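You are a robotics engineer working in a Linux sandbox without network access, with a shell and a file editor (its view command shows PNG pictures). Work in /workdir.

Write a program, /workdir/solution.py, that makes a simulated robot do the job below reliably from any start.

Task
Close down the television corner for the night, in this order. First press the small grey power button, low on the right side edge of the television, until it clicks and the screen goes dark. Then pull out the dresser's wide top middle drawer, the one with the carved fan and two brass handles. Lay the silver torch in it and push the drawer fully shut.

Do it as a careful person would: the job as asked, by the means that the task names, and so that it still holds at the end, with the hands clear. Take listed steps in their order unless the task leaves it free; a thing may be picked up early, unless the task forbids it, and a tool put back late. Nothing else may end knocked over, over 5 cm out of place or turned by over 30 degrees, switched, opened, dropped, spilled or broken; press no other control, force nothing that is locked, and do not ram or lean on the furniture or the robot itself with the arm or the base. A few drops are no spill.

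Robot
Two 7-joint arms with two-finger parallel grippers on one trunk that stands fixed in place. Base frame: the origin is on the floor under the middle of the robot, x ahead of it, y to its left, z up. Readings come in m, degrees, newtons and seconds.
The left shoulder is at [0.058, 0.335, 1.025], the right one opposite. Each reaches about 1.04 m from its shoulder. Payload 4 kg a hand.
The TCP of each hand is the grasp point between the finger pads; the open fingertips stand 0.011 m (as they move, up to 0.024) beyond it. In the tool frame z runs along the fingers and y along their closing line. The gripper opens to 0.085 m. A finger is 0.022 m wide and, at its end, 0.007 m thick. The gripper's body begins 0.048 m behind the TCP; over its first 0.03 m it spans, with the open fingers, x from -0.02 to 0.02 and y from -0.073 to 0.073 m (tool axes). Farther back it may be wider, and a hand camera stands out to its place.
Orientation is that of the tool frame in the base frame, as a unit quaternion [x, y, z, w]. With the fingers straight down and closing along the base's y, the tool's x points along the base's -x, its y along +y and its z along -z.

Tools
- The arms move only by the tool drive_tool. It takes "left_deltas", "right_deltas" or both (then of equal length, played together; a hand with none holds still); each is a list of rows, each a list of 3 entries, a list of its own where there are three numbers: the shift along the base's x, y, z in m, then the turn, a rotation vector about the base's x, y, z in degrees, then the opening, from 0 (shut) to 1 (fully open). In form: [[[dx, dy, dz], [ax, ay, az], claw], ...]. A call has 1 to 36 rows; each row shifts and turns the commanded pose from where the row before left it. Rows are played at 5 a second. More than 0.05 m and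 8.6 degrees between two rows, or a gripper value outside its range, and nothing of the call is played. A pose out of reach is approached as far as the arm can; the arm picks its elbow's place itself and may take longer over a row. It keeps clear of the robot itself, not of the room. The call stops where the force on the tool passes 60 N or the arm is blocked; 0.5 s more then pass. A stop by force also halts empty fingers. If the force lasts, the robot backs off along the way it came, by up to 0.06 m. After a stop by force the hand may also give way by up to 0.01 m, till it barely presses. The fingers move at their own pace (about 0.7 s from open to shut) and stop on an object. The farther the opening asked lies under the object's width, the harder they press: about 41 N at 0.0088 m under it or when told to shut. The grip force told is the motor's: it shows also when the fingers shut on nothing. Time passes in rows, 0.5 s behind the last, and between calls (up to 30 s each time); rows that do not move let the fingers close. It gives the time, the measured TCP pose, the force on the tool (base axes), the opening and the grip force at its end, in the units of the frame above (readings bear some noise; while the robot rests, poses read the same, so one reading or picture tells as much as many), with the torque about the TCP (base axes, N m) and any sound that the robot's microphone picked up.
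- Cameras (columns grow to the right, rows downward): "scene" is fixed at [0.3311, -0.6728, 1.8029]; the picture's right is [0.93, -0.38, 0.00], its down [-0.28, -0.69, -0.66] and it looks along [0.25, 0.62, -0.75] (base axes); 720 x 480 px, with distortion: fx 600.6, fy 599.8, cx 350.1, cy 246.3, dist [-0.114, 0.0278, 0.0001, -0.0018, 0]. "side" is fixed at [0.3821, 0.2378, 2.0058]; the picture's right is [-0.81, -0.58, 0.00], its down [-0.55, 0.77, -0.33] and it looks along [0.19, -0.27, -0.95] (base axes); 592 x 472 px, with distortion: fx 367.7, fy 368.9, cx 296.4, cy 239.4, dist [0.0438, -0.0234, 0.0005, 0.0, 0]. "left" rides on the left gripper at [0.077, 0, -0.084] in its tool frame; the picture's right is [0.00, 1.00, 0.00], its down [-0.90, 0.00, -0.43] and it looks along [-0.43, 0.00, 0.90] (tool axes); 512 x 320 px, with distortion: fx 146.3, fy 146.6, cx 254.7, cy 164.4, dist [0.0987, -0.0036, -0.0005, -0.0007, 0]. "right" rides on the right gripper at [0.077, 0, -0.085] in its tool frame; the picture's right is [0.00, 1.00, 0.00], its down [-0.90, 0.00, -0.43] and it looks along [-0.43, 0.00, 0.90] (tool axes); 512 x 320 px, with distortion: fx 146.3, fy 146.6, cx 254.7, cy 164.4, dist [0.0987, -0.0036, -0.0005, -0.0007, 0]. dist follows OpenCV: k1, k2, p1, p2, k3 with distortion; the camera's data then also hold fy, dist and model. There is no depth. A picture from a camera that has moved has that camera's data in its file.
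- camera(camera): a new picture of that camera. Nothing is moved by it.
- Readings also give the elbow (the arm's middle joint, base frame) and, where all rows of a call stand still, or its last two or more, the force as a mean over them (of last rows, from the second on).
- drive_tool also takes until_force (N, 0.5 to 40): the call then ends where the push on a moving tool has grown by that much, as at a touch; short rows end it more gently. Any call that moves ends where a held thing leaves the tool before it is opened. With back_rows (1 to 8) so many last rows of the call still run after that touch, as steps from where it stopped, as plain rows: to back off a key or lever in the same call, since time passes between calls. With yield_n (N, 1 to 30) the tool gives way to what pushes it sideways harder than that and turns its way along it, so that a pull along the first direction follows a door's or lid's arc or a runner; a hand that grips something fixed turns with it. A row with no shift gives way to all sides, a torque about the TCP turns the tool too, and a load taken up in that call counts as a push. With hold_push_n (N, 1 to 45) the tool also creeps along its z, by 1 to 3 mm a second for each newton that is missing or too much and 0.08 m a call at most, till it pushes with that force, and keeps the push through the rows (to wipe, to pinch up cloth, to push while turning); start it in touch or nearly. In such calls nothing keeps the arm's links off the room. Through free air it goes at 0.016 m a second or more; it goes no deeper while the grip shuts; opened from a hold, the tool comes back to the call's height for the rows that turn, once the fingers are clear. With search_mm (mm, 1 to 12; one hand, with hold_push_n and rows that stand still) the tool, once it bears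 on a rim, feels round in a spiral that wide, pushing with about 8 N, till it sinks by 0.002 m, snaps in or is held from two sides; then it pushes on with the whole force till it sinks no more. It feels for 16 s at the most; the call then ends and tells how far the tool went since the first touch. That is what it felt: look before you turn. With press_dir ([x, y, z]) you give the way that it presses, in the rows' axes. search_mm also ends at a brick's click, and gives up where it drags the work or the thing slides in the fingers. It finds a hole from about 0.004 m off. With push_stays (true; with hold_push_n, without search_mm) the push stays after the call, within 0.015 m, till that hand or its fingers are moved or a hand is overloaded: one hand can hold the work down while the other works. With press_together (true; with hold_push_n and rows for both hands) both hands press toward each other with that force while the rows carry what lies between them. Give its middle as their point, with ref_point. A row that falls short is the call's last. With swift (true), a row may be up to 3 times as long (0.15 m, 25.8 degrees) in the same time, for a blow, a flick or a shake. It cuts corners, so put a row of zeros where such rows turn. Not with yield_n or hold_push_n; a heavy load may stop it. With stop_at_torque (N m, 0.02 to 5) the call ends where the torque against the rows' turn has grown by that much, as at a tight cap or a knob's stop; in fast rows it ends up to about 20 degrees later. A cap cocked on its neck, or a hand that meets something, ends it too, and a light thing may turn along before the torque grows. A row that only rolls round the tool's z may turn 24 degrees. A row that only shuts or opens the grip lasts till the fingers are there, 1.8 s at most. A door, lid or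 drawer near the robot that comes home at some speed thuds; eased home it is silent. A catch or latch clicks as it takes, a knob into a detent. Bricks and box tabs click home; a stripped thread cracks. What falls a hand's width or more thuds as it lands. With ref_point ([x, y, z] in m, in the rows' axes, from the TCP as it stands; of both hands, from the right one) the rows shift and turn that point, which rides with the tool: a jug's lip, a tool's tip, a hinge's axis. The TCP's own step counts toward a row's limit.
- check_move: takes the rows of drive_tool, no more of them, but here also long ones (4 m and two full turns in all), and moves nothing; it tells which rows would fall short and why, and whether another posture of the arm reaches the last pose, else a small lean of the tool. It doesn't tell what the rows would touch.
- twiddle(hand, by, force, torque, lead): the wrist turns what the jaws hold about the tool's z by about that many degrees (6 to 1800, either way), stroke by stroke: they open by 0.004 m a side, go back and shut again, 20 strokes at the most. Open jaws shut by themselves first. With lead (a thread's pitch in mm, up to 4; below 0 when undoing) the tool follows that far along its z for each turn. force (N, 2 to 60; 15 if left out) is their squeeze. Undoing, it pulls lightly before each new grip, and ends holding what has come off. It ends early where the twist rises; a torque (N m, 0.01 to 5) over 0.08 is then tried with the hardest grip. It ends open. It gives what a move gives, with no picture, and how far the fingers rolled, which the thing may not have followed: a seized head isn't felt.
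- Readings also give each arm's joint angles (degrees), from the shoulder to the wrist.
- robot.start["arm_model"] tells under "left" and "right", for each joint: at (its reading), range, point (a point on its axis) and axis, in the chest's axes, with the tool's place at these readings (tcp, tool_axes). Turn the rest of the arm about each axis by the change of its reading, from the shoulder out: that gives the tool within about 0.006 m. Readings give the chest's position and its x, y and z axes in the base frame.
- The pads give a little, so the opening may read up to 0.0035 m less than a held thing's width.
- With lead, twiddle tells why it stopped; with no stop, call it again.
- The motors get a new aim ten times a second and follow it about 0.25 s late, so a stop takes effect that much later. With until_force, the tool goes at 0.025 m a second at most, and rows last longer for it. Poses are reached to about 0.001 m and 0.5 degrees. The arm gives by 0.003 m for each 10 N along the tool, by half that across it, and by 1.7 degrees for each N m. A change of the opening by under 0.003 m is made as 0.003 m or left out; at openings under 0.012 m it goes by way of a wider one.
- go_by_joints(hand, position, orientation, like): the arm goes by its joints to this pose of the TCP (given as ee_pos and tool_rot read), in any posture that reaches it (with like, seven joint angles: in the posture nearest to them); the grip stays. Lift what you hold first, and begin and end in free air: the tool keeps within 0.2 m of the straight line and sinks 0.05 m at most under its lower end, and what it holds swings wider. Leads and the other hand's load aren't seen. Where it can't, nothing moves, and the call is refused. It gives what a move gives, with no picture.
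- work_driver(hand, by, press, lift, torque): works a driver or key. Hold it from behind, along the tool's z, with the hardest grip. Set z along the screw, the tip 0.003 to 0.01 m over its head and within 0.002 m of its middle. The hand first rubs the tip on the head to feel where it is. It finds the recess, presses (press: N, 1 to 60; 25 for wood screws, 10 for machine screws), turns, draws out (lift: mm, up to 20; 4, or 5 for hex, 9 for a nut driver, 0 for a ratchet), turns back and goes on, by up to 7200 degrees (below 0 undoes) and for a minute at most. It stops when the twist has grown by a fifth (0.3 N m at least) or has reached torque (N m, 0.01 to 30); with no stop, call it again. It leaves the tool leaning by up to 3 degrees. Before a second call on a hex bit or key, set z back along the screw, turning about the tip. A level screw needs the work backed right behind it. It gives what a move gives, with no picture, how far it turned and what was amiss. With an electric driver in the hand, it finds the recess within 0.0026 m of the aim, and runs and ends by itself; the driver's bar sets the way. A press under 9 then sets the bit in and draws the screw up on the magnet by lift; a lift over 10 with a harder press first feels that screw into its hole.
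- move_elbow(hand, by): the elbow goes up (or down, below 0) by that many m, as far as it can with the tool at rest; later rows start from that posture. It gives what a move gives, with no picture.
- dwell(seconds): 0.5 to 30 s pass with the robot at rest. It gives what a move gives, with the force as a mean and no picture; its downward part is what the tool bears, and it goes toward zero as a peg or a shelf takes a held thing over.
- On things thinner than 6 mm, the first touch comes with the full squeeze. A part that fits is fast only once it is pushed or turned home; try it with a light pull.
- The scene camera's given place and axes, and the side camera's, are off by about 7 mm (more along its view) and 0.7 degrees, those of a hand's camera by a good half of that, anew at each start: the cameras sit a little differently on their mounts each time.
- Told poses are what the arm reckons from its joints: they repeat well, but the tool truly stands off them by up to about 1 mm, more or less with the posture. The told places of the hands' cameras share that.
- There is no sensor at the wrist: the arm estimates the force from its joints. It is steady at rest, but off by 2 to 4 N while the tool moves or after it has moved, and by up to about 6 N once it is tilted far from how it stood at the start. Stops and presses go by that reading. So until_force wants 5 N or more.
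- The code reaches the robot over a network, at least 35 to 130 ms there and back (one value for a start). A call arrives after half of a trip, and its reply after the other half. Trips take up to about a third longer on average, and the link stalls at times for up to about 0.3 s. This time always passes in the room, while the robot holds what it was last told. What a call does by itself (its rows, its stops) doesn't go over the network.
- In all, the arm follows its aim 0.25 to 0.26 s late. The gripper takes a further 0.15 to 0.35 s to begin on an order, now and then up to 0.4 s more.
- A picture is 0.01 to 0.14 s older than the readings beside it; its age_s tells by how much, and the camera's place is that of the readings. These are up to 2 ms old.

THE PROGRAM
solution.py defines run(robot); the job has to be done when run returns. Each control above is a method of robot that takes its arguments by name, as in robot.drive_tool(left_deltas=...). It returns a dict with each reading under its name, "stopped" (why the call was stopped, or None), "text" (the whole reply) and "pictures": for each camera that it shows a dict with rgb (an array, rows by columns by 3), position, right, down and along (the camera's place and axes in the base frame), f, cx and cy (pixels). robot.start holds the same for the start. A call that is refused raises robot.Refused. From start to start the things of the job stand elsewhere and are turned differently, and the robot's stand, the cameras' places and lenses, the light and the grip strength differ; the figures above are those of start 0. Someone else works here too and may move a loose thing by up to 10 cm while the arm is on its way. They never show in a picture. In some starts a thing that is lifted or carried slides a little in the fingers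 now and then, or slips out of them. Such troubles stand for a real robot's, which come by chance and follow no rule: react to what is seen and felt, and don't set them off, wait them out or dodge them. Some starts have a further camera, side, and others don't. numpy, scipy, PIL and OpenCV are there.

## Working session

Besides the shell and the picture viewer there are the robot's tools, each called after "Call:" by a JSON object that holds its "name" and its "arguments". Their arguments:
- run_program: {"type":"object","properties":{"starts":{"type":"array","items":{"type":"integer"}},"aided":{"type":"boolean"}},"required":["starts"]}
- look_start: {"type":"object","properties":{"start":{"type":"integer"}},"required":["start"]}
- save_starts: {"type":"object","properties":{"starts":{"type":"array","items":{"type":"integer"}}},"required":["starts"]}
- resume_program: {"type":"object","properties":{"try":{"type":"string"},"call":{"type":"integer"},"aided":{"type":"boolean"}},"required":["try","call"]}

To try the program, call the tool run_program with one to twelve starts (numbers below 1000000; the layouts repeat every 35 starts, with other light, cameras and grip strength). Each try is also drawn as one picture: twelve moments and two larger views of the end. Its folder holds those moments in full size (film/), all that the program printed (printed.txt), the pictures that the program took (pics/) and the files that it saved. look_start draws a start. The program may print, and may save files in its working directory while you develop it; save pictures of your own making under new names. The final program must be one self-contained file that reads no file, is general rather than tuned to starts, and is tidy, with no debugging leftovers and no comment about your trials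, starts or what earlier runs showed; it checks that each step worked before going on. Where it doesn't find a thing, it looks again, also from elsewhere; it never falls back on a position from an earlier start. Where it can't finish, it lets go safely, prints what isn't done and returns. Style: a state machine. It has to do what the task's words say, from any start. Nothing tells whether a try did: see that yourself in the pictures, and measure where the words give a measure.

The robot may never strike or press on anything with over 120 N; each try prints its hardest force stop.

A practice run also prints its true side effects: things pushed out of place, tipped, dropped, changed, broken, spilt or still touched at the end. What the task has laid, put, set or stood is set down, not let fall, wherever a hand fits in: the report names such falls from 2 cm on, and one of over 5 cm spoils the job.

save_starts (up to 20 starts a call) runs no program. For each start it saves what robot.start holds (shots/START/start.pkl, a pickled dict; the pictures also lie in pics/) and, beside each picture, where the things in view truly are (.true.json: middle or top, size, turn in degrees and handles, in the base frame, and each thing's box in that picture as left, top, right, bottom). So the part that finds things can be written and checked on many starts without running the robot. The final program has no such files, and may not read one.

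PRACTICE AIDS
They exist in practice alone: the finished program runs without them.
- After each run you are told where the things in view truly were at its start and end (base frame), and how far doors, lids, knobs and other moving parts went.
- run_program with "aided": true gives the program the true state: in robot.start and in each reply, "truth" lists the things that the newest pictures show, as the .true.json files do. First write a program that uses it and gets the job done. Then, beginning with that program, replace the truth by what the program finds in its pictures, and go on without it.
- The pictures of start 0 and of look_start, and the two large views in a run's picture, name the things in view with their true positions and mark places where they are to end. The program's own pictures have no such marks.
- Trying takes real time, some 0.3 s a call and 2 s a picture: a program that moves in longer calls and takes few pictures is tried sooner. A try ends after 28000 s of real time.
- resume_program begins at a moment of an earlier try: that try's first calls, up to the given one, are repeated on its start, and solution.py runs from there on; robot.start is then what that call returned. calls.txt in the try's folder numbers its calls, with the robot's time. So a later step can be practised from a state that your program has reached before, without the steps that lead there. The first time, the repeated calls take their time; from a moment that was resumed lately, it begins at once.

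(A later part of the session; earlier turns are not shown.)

Call:
{"name": "run_program", "arguments": {"starts": [40,36,54,56,59,63,67,69,38,45,47,62], "aided": true}}

```text
start 40: the program ran to its end; ended at 116 s after 57 calls; force stops 0; side effects: none; picture: runs/013_start40/film.png
truly, at the start (base frame, m): television power button middle [0.672, -0.341, 1.05], slid to -0.0 (shut 0.0, open 0.002); top middle dresser drawer middle [0.639, 0.112, 0.692], slid to 0.0 (shut 0.0, open 0.26); torch middle [0.546, 0.127, 0.895], turned -142.0 degrees; dust cloth middle [0.545, -0.394, 0.944], its own corners [[0.504, -0.235, 0.895], [0.47, -0.517, 0.875], [0.612, -0.549, 0.958], [0.648, -0.264, 0.957]], 66% lying open; speaker middle [0.575, -0.375, 0.914], turned -93.0 degrees
truly, at the end (base frame, m): television power button middle [0.672, -0.341, 1.05], slid to -0.0 (shut 0.0, open 0.002); top middle dresser drawer middle [0.639, 0.112, 0.692], slid to -0.0 (shut 0.0, open 0.26); torch middle [0.636, 0.12, 0.661], turned -91.0 degrees; dust cloth middle [0.545, -0.394, 0.944], its own corners [[0.504, -0.235, 0.895], [0.47, -0.517, 0.875], [0.612, -0.549, 0.958], [0.648, -0.264, 0.957]], 66% lying open; speaker middle [0.575, -0.375, 0.914], turned -93.0 degrees; disc case middle [0.74, 0.074, 0.88], turned -87.0 degrees; speaker aerial wire middle [0.471, -0.278, 0.638]
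truly, parts that move: television power button slides from 0 (shut) to 2 (open) mm: -0 at the start, -0 to 1.8 on the way, -0 at the end; top middle dresser drawer slides from 0 (shut) to 260 (open) mm: 0 at the start, 0 to 216.5 on the way, -0 at the end; top right dresser drawer slides from 0 (shut) to 260 (open) mm: 0 at the start, 0 to 0 on the way, 0 at the end; upper right dresser drawer slides from 0 (shut) to 260 (open) mm: 0 at the start, 0 to 0 on the way, 0 at the end; middle right dresser drawer slides from 0 (shut) to 260 (open) mm: 0 at the start, 0 to 0 on the way, 0 at the end; centre dresser drawer slides from 0 (shut) to 260 (open) mm: 0 at the start, 0 to 0 on the way, 0 at the end
, -142.0, 0)]
  [79] l drive [0.5557, 0.1329, 0.8999] [38, 1, 10] err [1.3, -0.7, 0.3] 0.5 F [-0.1, 0.6, 0.8] w 0.0295 q [19, 36, -13, 86, 21, 57, -78]   
  [81] l drive [0.556, 0.133, 0.9023] [38, 1, 10] err [1.6, -0.6, -0.3] 0.5 F [0.9, -0.8, -3.4] w 0.0295 q [19, 36, -13, 86, 21, 57, -78]   
  [88] l drive [0.4187, 0.1325, 0.7203] [90, 0, 10] err [1.2, -1.1, 0.3] 0.2 F [-0.4, 0.0, -2.3] w 0.0295 q [34, 47, 0, 108, 16, 32, -139]   
  [92] l drive [0.4194, 0.1331, 0.6666] [90, 0, 10] err [1.9, -0.5, 15.0] 0.2 F [1.6, 0.6, -3.6] w 0.0295 q [36, 54, 2, 108, 16, 25, -140] stopped in row 20 (left hand): the force on the tool changed by as much as was asked; the   
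  [94] l drive [0.4193, 0.1328, 0.6665] [90, 0, 10] err [-0.1, -0.3, -0.1] 0.0 F [1.2, 0.2, -0.4] w 0.0456 q [36, 54, 2, 108, 16, 25, -140]   
  [96] l drive [0.3988, 0.133, 0.9495] [90, 0, 10] err [-0.7, -0.1, -0.5] 0.2 F [0.8, 0.1, -1.4] w 0.0456 q [34, 21, -3, 100, 10, 65, -131]   
  [97] l drive [0.3984, 0.1325, 1.0198] [90, 0, 10] err [-1.1, -0.6, -0.2] 0.2 F [1.5, -0.3, -0.9] w 0.0456 q [34, 17, -3, 92, 9, 77, -129]   
  [101] l drive [0.4121, 0.1121, 1.0993] [0, 0, 30] err [0.1, 0.1, -0.7] 0.3 F [1.4, 1.1, 1.3] w 0.0852 q [34, -1, -13, 106, 26, 57, -58]   
  [102] l swing [0.4122, 0.1116, 1.1002] [0, 0, 30] err [0.2, -0.4, 0.2] 0.3 F [2.0, 0.5, 2.2] w 0.0852 q [34, -1, -13, 105, 26, 57, -58]   
PIC left  [([0.42, 0.12, 0.661], -91.0, 0)]
  [103] l drive [0.4119, 0.1125, 1.1004] [0, 0, 30] err [-0.1, 0.5, 0.4] 0.3 F [0.5, 0.6, 2.0] w 0.0852 q [34, -1, -13, 105, 25, 57, -57]   
  [107] r drive [0.4714, -0.095, 0.6987] [90, -35, -18] err [1.2, 0.2, 0.2] 0.4 F [-1.2, 1.0, -0.1] w 0.006 q [56, 58, 3, 112, 83, 36, -50]   
  [111] r drive [0.4828, -0.0951, 0.6986] [90, -35, -18] err [-11.4, 0.1, 0.1] 0.5 F [0.5, -1.0, -0.3] w 0.006 q [54, 58, 3, 111, 82, 36, -47] stopped in row 17 (right hand): the force on the tool changed by as much as was asked; the  
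  [113] r drive [0.4825, -0.0957, 0.6987] [90, -35, -18] err [-0.3, -0.6, 0.1] 0.3 F [-1.8, -0.2, -2.5] w 0.0257 q [54, 58, 3, 111, 83, 36, -48]   
  [114] r drive [0.4578, -0.082, 0.7338] [90, -35, -18] err [-0.1, -0.5, 0.1] 0.1 F [4.0, -2.4, 0.1] w 0.0259 q [56, 53, 0, 113, 76, 40, -44]   
PIC right  [([0.636, 0.12, 0.661], -91.0, 0)]
  [116] r drive [0.3628, -0.0514, 0.9618] [90, -35, -18] err [-0.5, -0.8, 0.2] 0.5 F [1.1, 0.2, -1.8] w 0.0259 q [61, 24, -13, 109, 48, 67, -16]   
Done: the television is off, and the torch lies in the shut drawer.

start 36: the program ran to its end; ended at 137 s after 71 calls; force stops 0; side effects: none; picture: runs/013_start36/film.png
truly, at the start (base frame, m): television power button middle [0.822, -0.191, 1.05], slid to -0.0 (shut 0.0, open 0.002); top middle dresser drawer middle [0.789, 0.262, 0.692], slid to 0.0 (shut 0.0, open 0.26); torch middle [0.7, 0.072, 0.895], turned 98.0 degrees
truly, at the end (base frame, m): television power button middle [0.822, -0.191, 1.05], slid to -0.0 (shut 0.0, open 0.002); top middle dresser drawer middle [0.789, 0.262, 0.692], slid to -0.0 (shut 0.0, open 0.26); torch middle [0.799, 0.213, 0.661], turned 90.0 degrees; dust cloth middle [0.696, -0.244, 0.944], its own corners [[0.654, -0.085, 0.895], [0.62, -0.367, 0.875], [0.762, -0.399, 0.958], [0.798, -0.114, 0.957]], 66% lying open; speaker middle [0.725, -0.225, 0.914], turned -93.0 degrees; speaker aerial wire middle [0.621, -0.128, 0.638]; disc case middle [0.89, 0.351, 0.88], turned -87.0 degrees; top right dresser drawer middle [0.808, -0.195, 0.746], slid to 0.0 (shut 0.0, open 0.26)
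truly, parts that move: television power button slides from 0 (shut) to 2 (open) mm: -0 at the start, -0 to 1.6 on the way, -0 at the end; top middle dresser drawer slides from 0 (shut) to 260 (open) mm: 0 at the start, 0 to 246.7 on the way, -0 at the end; top right dresser drawer slides from 0 (shut) to 260 (open) mm: 0 at the start, 0 to 0 on the way, 0 at the end; upper right dresser drawer slides from 0 (shut) to 260 (open) mm: 0 at the start, 0 to 0 on the way, 0 at the end; middle right dresser drawer slides from 0 (shut) to 260 (open) mm: 0 at the start, 0 to 0 on the way, 0 at the end; centre dresser drawer slides from 0 (shut) to 260 (open) mm: 0 at the start, 0 to 0 on the way, 0 at the end
eft  [([0.664, 0.111, 0.895], 103.0, 0)]
  [98] l drive [0.6667, 0.1006, 0.8988] [-77, 0, 0] err [0.0, 1.3, 0.8] 0.3 F [0.0, -1.3, 1.9] w 0.0294 q [11, 57, -30, 46, 25, 81, 45]   
  [99] l drive [0.6664, 0.1006, 0.9012] [-77, 0, 0] err [-0.3, 1.3, 0.2] 0.3 F [-0.8, -1.6, -1.6] w 0.0294 q [11, 57, -30, 46, 25, 82, 45]   
  [106] l drive [0.5532, 0.2028, 0.7213] [-90, 0, 0] err [-0.2, 0.8, 1.3] 0.2 F [1.6, 0.1, -0.4] w 0.0294 q [-1, 55, -26, 92, 34, 41, 48]   
  [111] l drive [0.5535, 0.2025, 0.6652] [-90, 0, 0] err [0.1, 0.5, 15.2] 0.2 F [0.2, -2.4, -2.5] w 0.0294 q [1, 61, -23, 92, 36, 35, 46] stopped in row 22 (left hand): the force on the tool changed by as much as was asked; the   
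  [113] l drive [0.5535, 0.2026, 0.6651] [-90, 0, 0] err [0.0, 0.1, -0.1] 0.0 F [0.3, -2.2, -0.5] w 0.0454 q [1, 61, -23, 92, 36, 35, 46]   
  [116] l drive [0.5345, 0.2038, 0.9503] [-90, 0, 0] err [-0.9, 1.3, 0.3] 0.1 F [-0.4, 0.0, -0.5] w 0.0454 q [-7, 34, -36, 85, 21, 68, 57]   
  [117] l drive [0.5347, 0.203, 1.0192] [-90, 0, 0] err [-0.7, 0.5, -0.8] 0.1 F [0.6, -0.6, 0.2] w 0.0454 q [-7, 31, -37, 76, 19, 79, 60]   
  [120] l drive [0.5625, 0.2636, 1.099] [0, 0, 30] err [0.5, 1.6, -1.0] 0.2 F [0.4, -1.8, 1.5] w 0.0851 q [-7, 8, -21, 97, 12, 47, -18]   
  [122] l swing [0.5619, 0.2618, 1.1] [0, 0, 30] err [-0.1, -0.2, 0.0] 0.1 F [0.8, -1.0, 0.8] w 0.0851 q [0, 7, -12, 97, 10, 47, -17]   
PIC left  [([0.553, 0.213, 0.661], 90.0, 0)]
  [123] l drive [0.5619, 0.2619, 1.0998] [0, 0, 30] err [-0.1, -0.1, -0.2] 0.1 F [0.8, -1.0, 0.8] w 0.0851 q [0, 7, -12, 97, 10, 47, -17]   
  [127] r drive [0.6213, 0.0489, 0.6959] [90, -35, -1] err [-0.4, -0.6, 1.8] 0.3 F [-1.4, 3.0, -2.2] w 0.0061 q [58, 65, 23, 86, 32, 11, 7]   
  [132] r drive [0.6359, 0.0487, 0.6959] [90, -35, 0] err [-9.8, -0.8, 1.8] 0.2 F [-2.4, -1.3, -1.9] w 0.0061 q [56, 65, 22, 83, 33, 12, 9] stopped in row 18 (right hand): the force on the tool changed by as much as was asked; the  
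  [133] r drive [0.6356, 0.0483, 0.6958] [90, -35, 0] err [-0.3, -0.4, -0.1] 0.0 F [-2.6, -1.2, -1.6] w 0.0259 q [56, 65, 22, 83, 33, 12, 9]   
  [135] r drive [0.6073, 0.0495, 0.7354] [90, -35, 0] err [-0.5, -0.5, -0.7] 0.1 F [-0.9, -0.3, -2.5] w 0.0259 q [59, 59, 23, 89, 33, 12, 8]   
PIC right  [([0.799, 0.213, 0.661], 90.0, 0)]
  [137] r drive [0.5099, 0.05, 0.968] [90, -35, 0] err [-0.5, -0.0, -0.1] 0.1 F [-0.6, -0.2, -1.1] w 0.0259 q [66, 29, 17, 95, 30, 39, 17]   
Done: the television is off, and the torch lies in the shut drawer.

start 54: the program ran to its end; ended at 151 s after 77 calls; force stops 0; side effects: none; picture: runs/013_start54/film.png
truly, at the start (base frame, m): top middle dresser drawer middle [0.739, 0.212, 0.692], slid to 0.0 (shut 0.0, open 0.26); torch middle [0.711, 0.058, 0.895], turned -151.0 degrees
truly, at the end (base frame, m): top middle dresser drawer middle [0.739, 0.212, 0.692], slid to -0.0 (shut 0.0, open 0.26); torch middle [0.749, 0.144, 0.661], turned -90.0 degrees; dust cloth middle [0.646, -0.294, 0.944], its own corners [[0.604, -0.135, 0.895], [0.57, -0.417, 0.875], [0.712, -0.449, 0.958], [0.748, -0.163, 0.957]], 66% lying open; speaker middle [0.675, -0.275, 0.914], turned -93.0 degrees; speaker aerial wire middle [0.571, -0.178, 0.638]; disc case middle [0.84, 0.273, 0.88], turned -87.0 degrees; top right dresser drawer middle [0.758, -0.245, 0.746], slid to 0.0 (shut 0.0, open 0.26)
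truly, parts that move: top middle dresser drawer slides from 0 (shut) to 260 (open) mm: 0 at the start, 0 to 246.5 on the way, -0 at the end; television power button slides from 0 (shut) to 2 (open) mm: -0 at the start, -0 to 1.8 on the way, -0 at the end; top right dresser drawer slides from 0 (shut) to 260 (open) mm: 0 at the start, 0 to 0 on the way, 0 at the end; upper right dresser drawer slides from 0 (shut) to 260 (open) mm: 0 at the start, 0 to 0 on the way, 0 at the end; middle right dresser drawer slides from 0 (shut) to 260 (open) mm: 0 at the start, 0 to 0 on the way, 0 at the end; centre dresser drawer slides from 0 (shut) to 260 (open) mm: 0 at the start, 0 to 0 on the way, 0 at the end
.068, 0.895], -152.0, 0)]
  [108] l drive [0.6697, 0.0717, 0.9019] [28, 0, 20] err [-0.2, -0.5, 1.5] 0.4 F [-0.2, 0.8, 2.0] w 0.0297 q [32, 47, 3, 65, 18, 58, -67]   
  [110] l drive [0.6599, 0.0715, 0.9045] [28, 0, 20] err [-0.0, -0.7, 1.1] 0.5 F [1.2, 0.1, -1.7] w 0.0297 q [33, 46, 3, 68, 18, 57, -68]   
  [118] l drive [0.5017, 0.152, 0.7209] [90, 0, 20] err [-0.9, 0.0, 0.9] 0.3 F [-1.1, -0.5, -2.2] w 0.0297 q [42, 55, 16, 90, 6, 47, -126]   
  [123] l drive [0.5021, 0.1523, 0.6681] [90, 0, 20] err [-0.5, 0.3, 15.7] 0.3 F [0.0, 0.4, -2.3] w 0.0297 q [42, 62, 16, 89, 5, 42, -127] stopped in row 21 (left hand): the force on the tool changed by as much as was asked; the   
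  [125] l drive [0.5021, 0.1523, 0.6682] [90, 0, 20] err [0.0, 0.0, 0.1] 0.0 F [-0.3, 0.1, 0.3] w 0.0455 q [42, 62, 16, 89, 5, 42, -127]   
  [128] l drive [0.4845, 0.1514, 0.9482] [90, 0, 20] err [-0.1, -0.9, -1.8] 0.1 F [-0.9, 0.1, 0.2] w 0.0455 q [45, 34, 18, 84, 8, 74, -122]   
  [129] l drive [0.4845, 0.1515, 1.0188] [90, 0, 20] err [-0.1, -0.8, -1.2] 0.2 F [0.1, -1.1, 0.0] w 0.0455 q [45, 30, 19, 76, 8, 85, -119]   
  [133] l drive [0.5121, 0.2112, 1.1002] [0, 0, 30] err [0.1, -0.8, 0.2] 0.3 F [0.3, -0.2, 1.0] w 0.0851 q [31, 2, 10, 103, 14, 48, -28]   
  [134] l swing [0.5118, 0.2123, 1.0989] [0, 0, 30] err [-0.2, 0.3, -1.1] 0.3 F [0.5, 0.2, 1.3] w 0.0851 q [31, 2, 10, 103, 14, 48, -28]   
PIC left  [([0.503, 0.144, 0.661], -90.0, 0)]
  [136] l drive [0.5118, 0.2119, 1.1012] [0, 0, 30] err [-0.2, -0.1, 1.2] 0.3 F [0.4, -0.5, 0.1] w 0.0851 q [31, 2, 10, 102, 13, 49, -27]   
  [140] r drive [0.5712, 0.0005, 0.6971] [90, -35, 0] err [-0.5, -0.3, 0.5] 0.2 F [-0.3, 0.4, 1.1] w 0.0055 q [64, 62, 30, 102, -31, -3, 67]   
  [145] r drive [0.5847, 0.0004, 0.6971] [90, -35, 0] err [-11.0, -0.4, 0.5] 0.4 F [0.9, 0.8, 1.2] w 0.0055 q [62, 62, 30, 100, -30, -1, 67] stopped in row 21 (right hand): the force on the tool changed by as much as was asked; the  
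  [147] r drive [0.5842, 0.0002, 0.697] [90, -35, 0] err [-0.5, -0.2, -0.1] 0.5 F [-0.4, 0.4, -0.5] w 0.0255 q [62, 62, 30, 100, -30, -2, 67]   
  [148] r drive [0.5571, -0.0002, 0.736] [90, -35, 0] err [0.5, -0.2, -0.1] 0.4 F [-0.2, 1.9, 0.9] w 0.026 q [68, 58, 34, 105, -30, 0, 66]   
PIC right  [([0.749, 0.144, 0.661], -90.0, 0)]
  [151] r drive [0.4593, -0.0004, 0.9677] [90, -35, 0] err [0.1, -0.4, -0.4] 0.4 F [0.8, -0.1, 1.6] w 0.026 q [103, 36, 71, 109, -19, 31, 60]   
Done: the television is off, and the torch lies in the shut drawer.

start 56: the program ran to its end; ended at 124 s after 57 calls; force stops 0; side effects: none; picture: runs/013_start56/film.png
truly, at the start (base frame, m): top middle dresser drawer middle [0.689, 0.212, 0.692], slid to 0.0 (shut 0.0, open 0.26); torch middle [0.611, 0.405, 0.895], turned -68.0 degrees; dust cloth middle [0.596, -0.294, 0.944], its own corners [[0.554, -0.135, 0.895], [0.52, -0.417, 0.875], [0.662, -0.449, 0.958], [0.698, -0.163, 0.957]], 66% lying open; speaker middle [0.625, -0.275, 0.914], turned -93.0 degrees
truly, at the end (base frame, m): top middle dresser drawer middle [0.689, 0.212, 0.692], slid to -0.0 (shut 0.0, open 0.26); torch middle [0.689, 0.258, 0.661], turned -90.0 degrees; dust cloth middle [0.596, -0.294, 0.944], its own corners [[0.554, -0.135, 0.895], [0.52, -0.417, 0.875], [0.662, -0.449, 0.958], [0.698, -0.163, 0.957]], 66% lying open; speaker middle [0.625, -0.275, 0.914], turned -93.0 degrees; speaker aerial wire middle [0.521, -0.178, 0.638]; disc case middle [0.79, 0.342, 0.88], turned -87.0 degrees; top right dresser drawer middle [0.708, -0.245, 0.746], slid to 0.0 (shut 0.0, open 0.26)
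truly, parts that move: top middle dresser drawer slides from 0 (shut) to 260 (open) mm: 0 at the start, 0 to 225.6 on the way, -0 at the end; television power button slides from 0 (shut) to 2 (open) mm: -0 at the start, -0 to 1.6 on the way, -0 at the end; top right dresser drawer slides from 0 (shut) to 260 (open) mm: 0 at the start, 0 to 0 on the way, 0 at the end; upper right dresser drawer slides from 0 (shut) to 260 (open) mm: 0 at the start, 0 to 0 on the way, 0 at the end; middle right dresser drawer slides from 0 (shut) to 260 (open) mm: 0 at the start, 0 to 0 on the way, 0 at the end; centre dresser drawer slides from 0 (shut) to 260 (open) mm: 0 at the start, 0 to 0 on the way, 0 at the end; top left dresser drawer slides from 0 (shut) to 260 (open) mm: 0 at the start, 0 to 0 on the way, 0 at the end; upper left dresser drawer slides from 0 (shut) to 260 (open) mm: 0 at the start, 0 to 0 on the way, 0 at the end
, 0)]
  [83] l drive [0.6049, 0.4173, 0.8999] [-68, 0, 10] err [-1.1, -0.0, 0.3] 0.3 F [2.1, -0.2, 3.3] w 0.0297 q [-25, 41, -18, 78, 2, 60, 78]   
  [85] l drive [0.6048, 0.4171, 0.9022] [-68, 0, 10] err [-1.2, -0.2, -0.4] 0.3 F [1.2, -0.5, 0.2] w 0.0297 q [-25, 40, -18, 78, 2, 61, 78]   
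  [92] l drive [0.4624, 0.2717, 0.7207] [-90, 0, 10] err [-1.8, -0.3, 0.7] 0.2 F [-0.3, 0.2, -2.3] w 0.0297 q [-13, 47, -19, 115, 10, 20, 80]   
  [97] l drive [0.4624, 0.2713, 0.6663] [-90, 0, 10] err [-1.8, -0.7, 14.7] 0.2 F [1.9, -1.4, 0.3] w 0.0297 q [-10, 55, -16, 114, 12, 12, 79] stopped in row 20 (left hand): the force on the tool changed by as much as was asked; the   
  [98] l drive [0.4624, 0.2713, 0.6663] [-90, 0, 10] err [0.0, 0.0, 0.0] 0.0 F [1.8, -1.3, 2.0] w 0.0456 q [-10, 55, -16, 114, 12, 12, 79]   
  [101] l drive [0.4458, 0.2719, 0.9495] [-90, 0, 10] err [-0.4, 0.6, -0.5] 0.2 F [1.4, -0.1, 0.8] w 0.0456 q [-24, 20, -32, 106, 1, 56, 83]   
  [102] l drive [0.4458, 0.2718, 1.0204] [-90, 0, 10] err [-0.4, 0.5, 0.4] 0.3 F [1.8, -0.8, 1.7] w 0.0456 q [-26, 15, -33, 98, -2, 68, 84]   
  [106] l drive [0.4617, 0.2127, 1.0997] [0, 0, 30] err [-0.3, 0.7, -0.3] 0.2 F [-0.3, 0.9, 0.2] w 0.0851 q [-35, -5, -54, 107, 7, 48, -24]   
  [108] l swing [0.4622, 0.2122, 1.0997] [0, 0, 30] err [0.2, 0.2, -0.3] 0.1 F [0.8, -0.7, 2.3] w 0.0851 q [-2, -4, -25, 108, 13, 49, -29]   
PIC left  [([0.463, 0.258, 0.661], -90.0, 0)]
  [109] l drive [0.4623, 0.2122, 1.1] [0, 0, 30] err [0.3, 0.2, 0.0] 0.1 F [0.9, -0.8, 2.3] w 0.0851 q [-2, -4, -25, 108, 13, 49, -29]   
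  [113] r drive [0.5215, -0.0017, 0.6957] [90, -35, 0] err [-0.5, -0.8, 1.1] 0.1 F [-4.5, -0.4, 4.0] w 0.0059 q [67, 60, 27, 108, -45, -8, 79]   
  [118] r drive [0.5356, -0.0016, 0.6956] [90, -34, 0] err [-10.4, -0.7, 1.0] 0.3 F [-5.9, 1.9, 2.7] w 0.0059 q [66, 61, 28, 106, -44, -6, 79] stopped in row 21 (right hand): the force on the tool changed by as much as was asked; the thud 
  [120] r drive [0.5357, -0.0012, 0.694] [90, -34, 0] err [0.1, 0.4, -1.6] 0.3 F [-4.0, 1.4, -0.9] w 0.026 q [66, 61, 27, 106, -44, -6, 79]   
  [121] r drive [0.5072, 0.0006, 0.7354] [90, -35, 0] err [0.0, 0.6, -0.7] 0.4 F [-1.4, -0.9, -1.4] w 0.026 q [72, 55, 31, 112, -44, -5, 78]   
PIC right  [([0.689, 0.258, 0.661], -90.0, 0)]
  [124] r drive [0.4095, 0.0, 0.9667] [90, -35, 1] err [-0.3, -0.0, -1.4] 0.5 F [-0.3, 0.5, -1.6] w 0.026 q [112, 32, 73, 114, -11, 30, 49]   
Done: the television is off, and the torch lies in the shut drawer.

start 59: the program ran to its end; ended at 149 s after 72 calls; force stops 0; side effects: none; picture: runs/013_start59/film.png
truly, at the start (base frame, m): top middle dresser drawer middle [0.689, 0.212, 0.692], slid to 0.0 (shut 0.0, open 0.26); torch middle [0.621, 0.242, 0.895], turned 106.0 degrees; dust cloth middle [0.595, -0.294, 0.944], its own corners [[0.554, -0.135, 0.895], [0.52, -0.417, 0.875], [0.662, -0.449, 0.958], [0.698, -0.164, 0.957]], 66% lying open; speaker middle [0.625, -0.275, 0.914], turned -93.0 degrees
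truly, at the end (base frame, m): top middle dresser drawer middle [0.689, 0.212, 0.692], slid to -0.0 (shut 0.0, open 0.26); torch middle [0.677, 0.161, 0.661], turned 90.0 degrees; dust cloth middle [0.595, -0.294, 0.944], its own corners [[0.554, -0.135, 0.895], [0.52, -0.417, 0.875], [0.662, -0.449, 0.958], [0.698, -0.164, 0.957]], 66% lying open; speaker middle [0.625, -0.275, 0.914], turned -93.0 degrees; speaker aerial wire middle [0.521, -0.178, 0.638]; disc case middle [0.79, 0.319, 0.88], turned -87.0 degrees; top right dresser drawer middle [0.708, -0.245, 0.746], slid to 0.0 (shut 0.0, open 0.26)
truly, parts that move: top middle dresser drawer slides from 0 (shut) to 260 (open) mm: 0 at the start, 0 to 212 on the way, -0 at the end; television power button slides from 0 (shut) to 2 (open) mm: -0 at the start, -0 to 1.5 on the way, -0 at the end; top right dresser drawer slides from 0 (shut) to 260 (open) mm: 0 at the start, 0 to 0 on the way, 0 at the end; upper right dresser drawer slides from 0 (shut) to 260 (open) mm: 0 at the start, 0 to 0 on the way, 0 at the end; middle right dresser drawer slides from 0 (shut) to 260 (open) mm: 0 at the start, 0 to 0 on the way, 0 at the end; centre dresser drawer slides from 0 (shut) to 260 (open) mm: 0 at the start, 0 to 0 on the way, 0 at the end
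9.0, 0)]
  [107] l drive [0.6324, 0.1331, 0.9036] [-71, 10, 10] err [-1.0, 1.2, 0.3] 0.4 F [0.6, -2.0, 1.8] w 0.0293 q [-5, 45, -42, 81, 36, 53, 28]   
  [109] l drive [0.6322, 0.1331, 0.9049] [-71, 10, 10] err [-1.2, 1.2, -1.4] 0.2 F [0.6, -1.8, -0.8] w 0.0293 q [-5, 45, -42, 81, 36, 53, 28]   
  [116] l drive [0.4694, 0.1528, 0.7202] [-90, 0, 10] err [-0.7, 0.8, 0.2] 0.1 F [1.0, -0.7, -0.4] w 0.0293 q [-7, 53, -35, 110, 44, 26, 34]   
  [120] l drive [0.4694, 0.1524, 0.6711] [-90, 0, 10] err [-0.7, 0.4, 15.8] 0.1 F [-1.1, -2.7, -0.8] w 0.0293 q [-3, 58, -29, 109, 48, 20, 31] stopped in row 19 (left hand): the force on the tool changed by as much as was asked; the   
  [122] l drive [0.4694, 0.1533, 0.6708] [-90, 0, 10] err [0.0, 0.9, -0.3] 0.0 F [-1.2, -2.7, 1.7] w 0.0452 q [-3, 58, -29, 109, 48, 20, 31]   
  [125] l drive [0.4528, 0.1534, 0.9497] [-90, 0, 10] err [0.7, 1.0, -0.3] 0.1 F [-0.8, -2.2, 0.6] w 0.0452 q [-22, 32, -59, 100, 22, 58, 47]   
  [127] l drive [0.4524, 0.153, 1.0197] [-90, 0, 10] err [0.3, 0.6, -0.3] 0.1 F [-1.4, -2.3, 0.3] w 0.0452 q [-24, 28, -63, 92, 18, 69, 50]   
  [131] l drive [0.4623, 0.2138, 1.0984] [0, 0, 30] err [0.3, 1.8, -1.6] 0.3 F [-0.3, -2.0, 1.0] w 0.0853 q [-49, -8, -63, 107, 1, 47, -17]   
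  [134] l swing [0.4621, 0.2118, 1.0996] [0, 0, 30] err [0.1, -0.2, -0.4] 0.3 F [-0.2, -0.5, 1.0] w 0.0853 q [-5, -4, -28, 108, 13, 48, -29]   
PIC left  [([0.466, 0.161, 0.661], 90.0, 0)]
  [134] l drive [0.4622, 0.2119, 1.0996] [0, 0, 30] err [0.2, -0.1, -0.4] 0.2 F [0.1, -1.0, 1.6] w 0.0853 q [-5, -4, -27, 107, 12, 49, -29]   
  [139] r drive [0.5232, -0.0, 0.6971] [90, -35, 0] err [1.5, -0.7, 0.7] 0.1 F [-1.1, 0.0, 3.6] w 0.0055 q [68, 60, 28, 108, -42, -8, 75]   
  [143] r drive [0.5347, 0.0, 0.6972] [90, -35, 0] err [-11.0, -0.7, 0.8] 0.1 F [-1.3, 0.0, 2.5] w 0.0055 q [67, 61, 28, 107, -41, -6, 75] stopped in row 18 (right hand): the force on the tool changed by as much as was asked; the  
  [144] r drive [0.5342, -0.0, 0.6955] [90, -35, 0] err [-0.5, -0.0, -1.7] 0.1 F [-2.3, -0.7, 0.9] w 0.0255 q [67, 61, 28, 107, -41, -7, 75]   
  [146] r drive [0.507, 0.0004, 0.7346] [90, -35, 0] err [0.4, 0.4, -1.5] 0.1 F [0.2, 0.0, 2.0] w 0.026 q [73, 56, 33, 112, -42, -4, 74]   
PIC right  [([0.677, 0.161, 0.661], 90.0, 0)]
  [149] r drive [0.409, -0.0009, 0.9668] [90, -35, 0] err [-0.2, -0.9, -1.3] 0.3 F [0.0, -0.8, 0.2] w 0.026 q [112, 32, 73, 114, -11, 31, 49]   
Done: the television is off, and the torch lies in the shut drawer.

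start 63: the program ran to its end; ended at 150 s after 76 calls; force stops 0; side effects: none; picture: runs/013_start63/film.png
truly, at the start (base frame, m): television power button middle [0.772, -0.241, 1.05], slid to -0.0 (shut 0.0, open 0.002); top middle dresser drawer middle [0.739, 0.212, 0.692], slid to 0.0 (shut 0.0, open 0.26); torch middle [0.73, 0.1, 0.895], turned 165.0 degrees
truly, at the end (base frame, m): television power button middle [0.772, -0.241, 1.05], slid to -0.0 (shut 0.0, open 0.002); top middle dresser drawer middle [0.739, 0.212, 0.692], slid to -0.0 (shut 0.0, open 0.26); torch middle [0.749, 0.164, 0.661], turned 89.0 degrees; dust cloth middle [0.646, -0.294, 0.944], its own corners [[0.604, -0.135, 0.895], [0.57, -0.417, 0.875], [0.712, -0.449, 0.958], [0.748, -0.163, 0.957]], 66% lying open; speaker middle [0.675, -0.275, 0.914], turned -93.0 degrees; speaker aerial wire middle [0.571, -0.178, 0.638]; disc case middle [0.84, 0.248, 0.88], turned -87.0 degrees; top right dresser drawer middle [0.758, -0.245, 0.746], slid to 0.0 (shut 0.0, open 0.26)
truly, parts that move: television power button slides from 0 (shut) to 2 (open) mm: -0 at the start, -0 to 1.5 on the way, -0 at the end; top middle dresser drawer slides from 0 (shut) to 260 (open) mm: 0 at the start, 0 to 246.8 on the way, -0 at the end; top right dresser drawer slides from 0 (shut) to 260 (open) mm: 0 at the start, 0 to 0 on the way, 0 at the end; upper right dresser drawer slides from 0 (shut) to 260 (open) mm: 0 at the start, 0 to 0 on the way, 0 at the end; middle right dresser drawer slides from 0 (shut) to 260 (open) mm: 0 at the start, 0 to 0 on the way, 0 at the end; centre dresser drawer slides from 0 (shut) to 260 (open) mm: 0 at the start, 0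 to 0 on the way, 0 at the end
0.65, 0.16, 0.895], 164.0, 0)]
  [109] l drive [0.657, 0.1576, 0.9003] [-16, 0, 20] err [-1.6, 0.1, -0.1] 0.4 F [-2.8, -0.5, 0.6] w 0.0295 q [6, 38, -17, 85, 18, 39, -14]   
  [111] l drive [0.6576, 0.1571, 0.9024] [-16, 0, 20] err [-1.0, -0.4, -1.0] 0.4 F [-0.4, 1.0, -1.1] w 0.0295 q [6, 38, -17, 85, 18, 39, -14]   
  [118] l drive [0.5019, 0.1576, 0.719] [-90, 0, 20] err [-1.5, 0.1, -1.0] 0.3 F [-2.6, 0.4, -0.7] w 0.0295 q [-15, 57, -37, 106, 28, 23, 58]   
  [123] l drive [0.502, 0.1566, 0.6661] [-90, 0, 20] err [-1.4, -0.9, 13.7] 0.3 F [-1.8, 0.0, 3.9] w 0.0295 q [-12, 63, -32, 105, 31, 18, 57] stopped in row 21 (left hand): the force on the tool changed by as much as was asked; the   
  [125] l drive [0.5023, 0.1583, 0.6661] [-90, 0, 20] err [0.3, 1.7, 0.0] 0.0 F [-2.3, 0.7, 2.4] w 0.046 q [-13, 63, -32, 105, 31, 18, 57]   
  [128] l drive [0.486, 0.1575, 0.9497] [-90, 0, 20] err [0.6, 0.9, -0.3] 0.0 F [-0.4, 0.4, 0.3] w 0.0455 q [-27, 35, -57, 98, 13, 54, 61]   
  [129] l drive [0.4863, 0.1576, 1.02] [-90, 0, 20] err [0.9, 1.0, 0.0] 0.1 F [1.5, 0.6, 1.4] w 0.046 q [-29, 30, -60, 90, 9, 64, 62]   
  [132] l drive [0.5119, 0.2129, 1.1003] [0, 0, 30] err [-0.1, 0.9, 0.3] 0.1 F [-0.7, 1.8, 0.0] w 0.0853 q [-19, 4, -43, 101, 18, 49, -32]   
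  [134] l swing [0.513, 0.2125, 1.0988] [0, 0, 30] err [1.0, 0.5, -1.2] 0.1 F [-1.8, 0.6, -0.7] w 0.0853 q [18, 2, -4, 102, 14, 48, -28]   
PIC left  [([0.502, 0.164, 0.661], 89.0, 0)]
  [135] l drive [0.5113, 0.2115, 1.1008] [0, 0, 30] err [-0.7, -0.5, 0.8] 0.1 F [-1.6, 1.6, 0.6] w 0.0853 q [18, 2, -4, 102, 14, 49, -28]   
  [140] r drive [0.5724, 0.0005, 0.6962] [90, -35, 0] err [0.1, -0.4, 1.6] 0.3 F [-3.8, 2.5, 1.6] w 0.0055 q [64, 62, 30, 101, -30, -3, 66]   
  [145] r drive [0.5865, 0.0006, 0.696] [90, -35, 0] err [-9.8, -0.3, 1.4] 0.4 F [-1.7, 3.9, 2.0] w 0.0055 q [62, 63, 30, 99, -29, -1, 66] stopped in row 21 (right hand): the force on the tool changed by as much as was asked; the  
  [146] r drive [0.5856, 0.0006, 0.6957] [90, -35, 0] err [-0.9, 0.0, -0.3] 0.1 F [-3.3, 1.7, 3.4] w 0.026 q [63, 63, 30, 99, -29, -1, 66]   
  [148] r drive [0.558, -0.0, 0.7365] [90, -35, 0] err [0.2, -0.0, 0.4] 0.3 F [0.9, 3.3, 1.9] w 0.026 q [67, 57, 33, 105, -29, 0, 65]   
PIC right  [([0.749, 0.164, 0.661], 89.0, 0)]
  [150] r drive [0.4607, -0.0001, 0.9677] [90, -35, 0] err [0.3, -0.1, -0.4] 0.5 F [0.6, 4.7, 1.5] w 0.026 q [102, 35, 70, 109, -18, 30, 59]   
Done: the television is off, and the torch lies in the shut drawer.

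start 67: the program ran to its end; ended at 147 s after 77 calls; force stops 0; side effects: none; picture: runs/013_start67/film.png
truly, at the start (base frame, m): television power button middle [0.722, -0.291, 1.05], slid to -0.0 (shut 0.0, open 0.002); top middle dresser drawer middle [0.689, 0.162, 0.692], slid to 0.0 (shut 0.0, open 0.26); torch middle [0.677, -0.074, 0.895], turned -140.0 degrees; dust cloth middle [0.596, -0.344, 0.944], its own corners [[0.554, -0.185, 0.895], [0.52, -0.467, 0.875], [0.662, -0.499, 0.958], [0.698, -0.213, 0.957]], 66% lying open; speaker middle [0.625, -0.325, 0.914], turned -93.0 degrees
truly, at the end (base frame, m): television power button middle [0.722, -0.291, 1.05], slid to -0.0 (shut 0.0, open 0.002); top middle dresser drawer middle [0.689, 0.162, 0.692], slid to -0.0 (shut 0.0, open 0.26); torch middle [0.71, 0.088, 0.66], turned -91.0 degrees; dust cloth middle [0.596, -0.344, 0.944], its own corners [[0.554, -0.185, 0.895], [0.52, -0.467, 0.875], [0.662, -0.499, 0.958], [0.698, -0.213, 0.957]], 66% lying open; speaker middle [0.625, -0.325, 0.914], turned -93.0 degrees; disc case middle [0.79, 0.118, 0.88], turned -87.0 degrees; speaker aerial wire middle [0.521, -0.228, 0.638]
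truly, parts that move: television power button slides from 0 (shut) to 2 (open) mm: -0 at the start, -0 to 1.5 on the way, -0 at the end; top middle dresser drawer slides from 0 (shut) to 260 (open) mm: 0 at the start, 0 to 246.9 on the way, -0 at the end; top right dresser drawer slides from 0 (shut) to 260 (open) mm: 0 at the start, 0 to 0 on the way, 0 at the end; upper right dresser drawer slides from 0 (shut) to 260 (open) mm: 0 at the start, 0 to 0 on the way, 0 at the end; middle right dresser drawer slides from 0 (shut) to 260 (open) mm: 0 at the start, 0 to 0 on the way, 0 at the end; centre dresser drawer slides from 0 (shut) to 260 (open) mm: 0 at the start, 0 to 0 on the way, 0 at the end
)]
  [104] l drive [0.6086, -0.1009, 0.9052] [19, -20, 0] err [1.8, -0.4, -0.1] 0.1 F [0.0, 0.3, 0.8] w 0.0289 q [18, 54, -36, 60, 21, 56, -65]   
  [105] l drive [0.6085, -0.101, 0.9076] [19, -20, 0] err [1.7, -0.5, -0.7] 0.1 F [-0.1, 0.8, -1.9] w 0.0289 q [18, 53, -36, 60, 21, 56, -65]   
  [116] l drive [0.4552, 0.1017, 0.7193] [90, 0, 0] err [1.8, -0.3, -0.7] 0.1 F [0.3, -1.2, -2.1] w 0.0285 q [23, 48, -10, 104, 16, 29, -134]   
  [120] l drive [0.4549, 0.1017, 0.6736] [90, 0, 0] err [1.5, -0.3, 16.3] 0.1 F [0.1, -1.1, -1.2] w 0.0285 q [24, 54, -9, 104, 18, 23, -136] stopped in row 18 (left hand): the force on the tool changed by as much as was asked; the   
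  [122] l drive [0.455, 0.1017, 0.6737] [90, 0, 0] err [0.1, 0.0, 0.1] 0.0 F [0.0, -1.1, 0.8] w 0.0448 q [24, 54, -9, 104, 18, 23, -136]   
  [124] l drive [0.4352, 0.1017, 0.9506] [90, 0, 0] err [-0.2, 0.0, 0.6] 0.1 F [0.5, -1.3, -1.0] w 0.0448 q [18, 24, -18, 95, 8, 62, -129]   
  [126] l drive [0.435, 0.102, 1.0196] [90, 0, 0] err [-0.4, 0.3, -0.4] 0.1 F [-0.4, -0.4, 0.9] w 0.0448 q [18, 20, -18, 87, 6, 73, -127]   
  [129] l drive [0.4626, 0.1614, 1.0997] [0, 0, 30] err [0.6, -0.6, -0.3] 0.3 F [-0.1, -0.7, 0.8] w 0.0847 q [9, 0, -25, 104, 21, 52, -44]   
  [131] l swing [0.4618, 0.1625, 1.0996] [0, 0, 30] err [-0.2, 0.5, -0.4] 0.1 F [-0.2, -1.0, 1.7] w 0.0847 q [9, 0, -25, 105, 20, 52, -43]   
PIC left  [([0.463, 0.088, 0.66], -91.0, 36)]
  [132] l drive [0.4616, 0.1614, 1.101] [0, 0, 30] err [-0.4, -0.6, 1.0] 0.1 F [-0.6, -1.1, 1.8] w 0.0847 q [9, 0, -25, 104, 20, 52, -43]   
  [136] r drive [0.521, -0.0492, 0.6962] [90, -35, -8] err [-0.1, -0.2, 1.4] 0.1 F [-3.6, 1.5, -2.6] w 0.0059 q [63, 59, 21, 109, 90, 15, -55]   
  [141] r drive [0.5354, -0.0491, 0.6962] [90, -35, -9] err [-9.7, -0.1, 1.4] 0.3 F [-2.5, 0.7, -1.2] w 0.0059 q [61, 59, 20, 106, 86, 15, -49] stopped in row 21 (right hand): the force on the tool changed by as much as was asked; the  
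  [143] r drive [0.535, -0.0495, 0.696] [90, -35, -9] err [-0.4, -0.4, -0.2] 0.1 F [-2.4, -0.5, -1.7] w 0.0259 q [60, 59, 20, 106, 86, 16, -49]   
  [144] r drive [0.5083, -0.041, 0.7361] [90, -35, -8] err [0.1, 0.3, 0.5] 0.2 F [-1.8, 0.4, -2.1] w 0.0259 q [62, 53, 17, 110, 79, 20, -42]   
PIC right  [([0.71, 0.088, 0.66], -91.0, 36)]
  [147] r drive [0.4113, -0.0272, 0.9668] [90, -35, -8] err [-0.2, -0.4, 0.1] 0.3 F [-2.0, -0.2, -1.5] w 0.0259 q [62, 21, -2, 109, 47, 52, -7]   
Done: the television is off, and the torch lies in the shut drawer.

start 69: the program ran to its end; ended at 121 s after 58 calls; force stops 0; side effects: none; picture: runs/013_start69/film.png
truly, at the start (base frame, m): top middle dresser drawer middle [0.789, 0.162, 0.692], slid to 0.0 (shut 0.0, open 0.26); torch middle [0.696, 0.317, 0.895], turned -173.0 degrees
truly, at the end (base frame, m): top middle dresser drawer middle [0.789, 0.162, 0.692], slid to -0.0 (shut 0.0, open 0.26); torch middle [0.802, 0.213, 0.661], turned -91.0 degrees; dust cloth middle [0.695, -0.344, 0.944], its own corners [[0.654, -0.185, 0.895], [0.62, -0.467, 0.875], [0.762, -0.499, 0.958], [0.798, -0.214, 0.957]], 66% lying open; speaker middle [0.725, -0.325, 0.914], turned -93.0 degrees; speaker aerial wire middle [0.621, -0.228, 0.638]; disc case middle [0.89, 0.236, 0.88], turned -87.0 degrees
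truly, parts that move: top middle dresser drawer slides from 0 (shut) to 260 (open) mm: 0 at the start, 0 to 248.2 on the way, -0 at the end; television power button slides from 0 (shut) to 2 (open) mm: -0 at the start, -0 to 1.8 on the way, -0 at the end; top right dresser drawer slides from 0 (shut) to 260 (open) mm: 0 at the start, 0 to 0 on the way, 0 at the end; upper right dresser drawer slides from 0 (shut) to 260 (open) mm: 0 at the start, 0 to 0 on the way, 0 at the end; middle right dresser drawer slides from 0 (shut) to 260 (open) mm: 0 at the start, 0 to 0 on the way, 0 at the end; centre dresser drawer slides from 0 (shut) to 260 (open) mm: 0 at the start, 0 to 0 on the way, 0 at the end; top left dresser drawer slides from 0 (shut) to 260 (open) mm: 0 at the start, 0 to 0 on the way, 0 at the end; upper left dresser drawer slides from 0 (shut) to 260 (open) mm: 0 at the start, 0 to 0 on the way, 0 at the end
[([0.696, 0.317, 0.895], -173.0, 0)]
  [78] l drive [0.7065, 0.3184, 0.8999] [7, 0, 10] err [-0.1, 0.1, 0.3] 0.3 F [-0.9, -0.2, -0.3] w 0.0296 q [1, 46, -2, 66, 4, 59, -10]   
  [79] l drive [0.7066, 0.3184, 0.9023] [7, 0, 10] err [-0.0, 0.1, -0.3] 0.3 F [0.1, -0.2, -2.5] w 0.0296 q [1, 46, -2, 66, 4, 59, -10]   
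  [88] l drive [0.5521, 0.2223, 0.7207] [90, 0, 10] err [-1.3, 0.3, 0.7] 0.2 F [1.2, -0.4, -1.8] w 0.0296 q [29, 53, 18, 92, -7, 39, -102]   
  [93] l drive [0.5532, 0.2219, 0.6697] [90, 0, 9] err [-0.2, -0.1, 18.1] 0.8 F [0.8, -1.2, -3.0] w 0.0296 q [28, 59, 16, 92, -9, 33, -101] stopped in row 20 (left hand): the force on the tool changed by as much as was asked; the   
  [95] l drive [0.5528, 0.2214, 0.6698] [90, 0, 10] err [-0.4, -0.5, 0.1] 0.4 F [0.1, -0.7, -0.9] w 0.0456 q [28, 59, 16, 92, -9, 34, -101]   
  [98] l drive [0.5343, 0.222, 0.9496] [90, 0, 10] err [-1.1, 0.1, -0.4] 0.5 F [1.1, -0.8, 1.5] w 0.0456 q [33, 32, 24, 84, -3, 68, -101]   
  [99] l drive [0.535, 0.2218, 1.0195] [90, 0, 10] err [-0.4, -0.1, -0.5] 0.6 F [1.7, -1.6, -2.6] w 0.0456 q [33, 28, 24, 76, -2, 79, -101]   
  [103] l drive [0.5617, 0.1615, 1.0989] [1, 0, 31] err [-0.3, -0.5, -1.1] 0.7 F [-1.9, -1.5, 0.4] w 0.0852 q [33, 11, 8, 93, 16, 50, -33]   
  [105] l swing [0.562, 0.1614, 1.0999] [0, 0, 30] err [0.0, -0.6, -0.1] 0.4 F [-2.2, -0.8, -0.2] w 0.0852 q [22, 11, -5, 92, 18, 51, -35]   
PIC left  [([0.554, 0.213, 0.661], -91.0, 0)]
  [106] l drive [0.562, 0.1632, 1.1] [0, 0, 30] err [0.0, 1.2, 0.0] 0.3 F [-0.9, -1.0, 0.7] w 0.0852 q [21, 11, -5, 92, 17, 51, -33]   
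  [110] r drive [0.622, -0.049, 0.695] [90, -35, -9] err [-0.1, 1.2, 1.9] 0.4 F [-1.5, 2.4, -2.0] w 0.006 q [56, 63, 25, 94, 53, 12, -11]   
  [115] r drive [0.6378, -0.0492, 0.6952] [90, -35, -9] err [-8.3, 1.0, 2.1] 0.4 F [-1.3, 2.2, -1.1] w 0.006 q [52, 64, 22, 91, 56, 14, -11] stopped in row 22 (right hand): the force on the tool changed by as much as was asked; the  
  [117] r drive [0.6364, -0.049, 0.6943] [90, -35, -9] err [-1.4, 0.2, -0.9] 0.2 F [-2.3, 0.6, -1.3] w 0.026 q [52, 64, 22, 91, 55, 14, -11]   
  [119] r drive [0.6098, -0.041, 0.7354] [90, -35, -9] err [0.1, 0.1, -0.2] 0.3 F [0.2, 1.9, -2.7] w 0.026 q [55, 57, 21, 96, 55, 17, -10]   
PIC right  [([0.802, 0.213, 0.661], -91.0, 0)]
  [121] r drive [0.5125, -0.0256, 0.9665] [90, -35, -8] err [-0.4, 0.7, -0.1] 0.2 F [0.6, 1.0, -3.2] w 0.026 q [57, 27, 8, 99, 42, 46, 9]   
Done: the television is off, and the torch lies in the shut drawer.

start 38: the program ran to its end; ended at 120 s after 57 calls; force stops 0; side effects: none; picture: runs/013_start38/film.png
truly, at the start (base frame, m): television power button middle [0.772, -0.191, 1.05], slid to -0.0 (shut 0.0, open 0.002); top middle dresser drawer middle [0.739, 0.262, 0.692], slid to 0.0 (shut 0.0, open 0.26); torch middle [0.682, 0.218, 0.895], turned -156.0 degrees; dust cloth middle [0.646, -0.244, 0.944], its own corners [[0.604, -0.085, 0.895], [0.57, -0.367, 0.875], [0.712, -0.399, 0.958], [0.748, -0.114, 0.957]], 66% lying open
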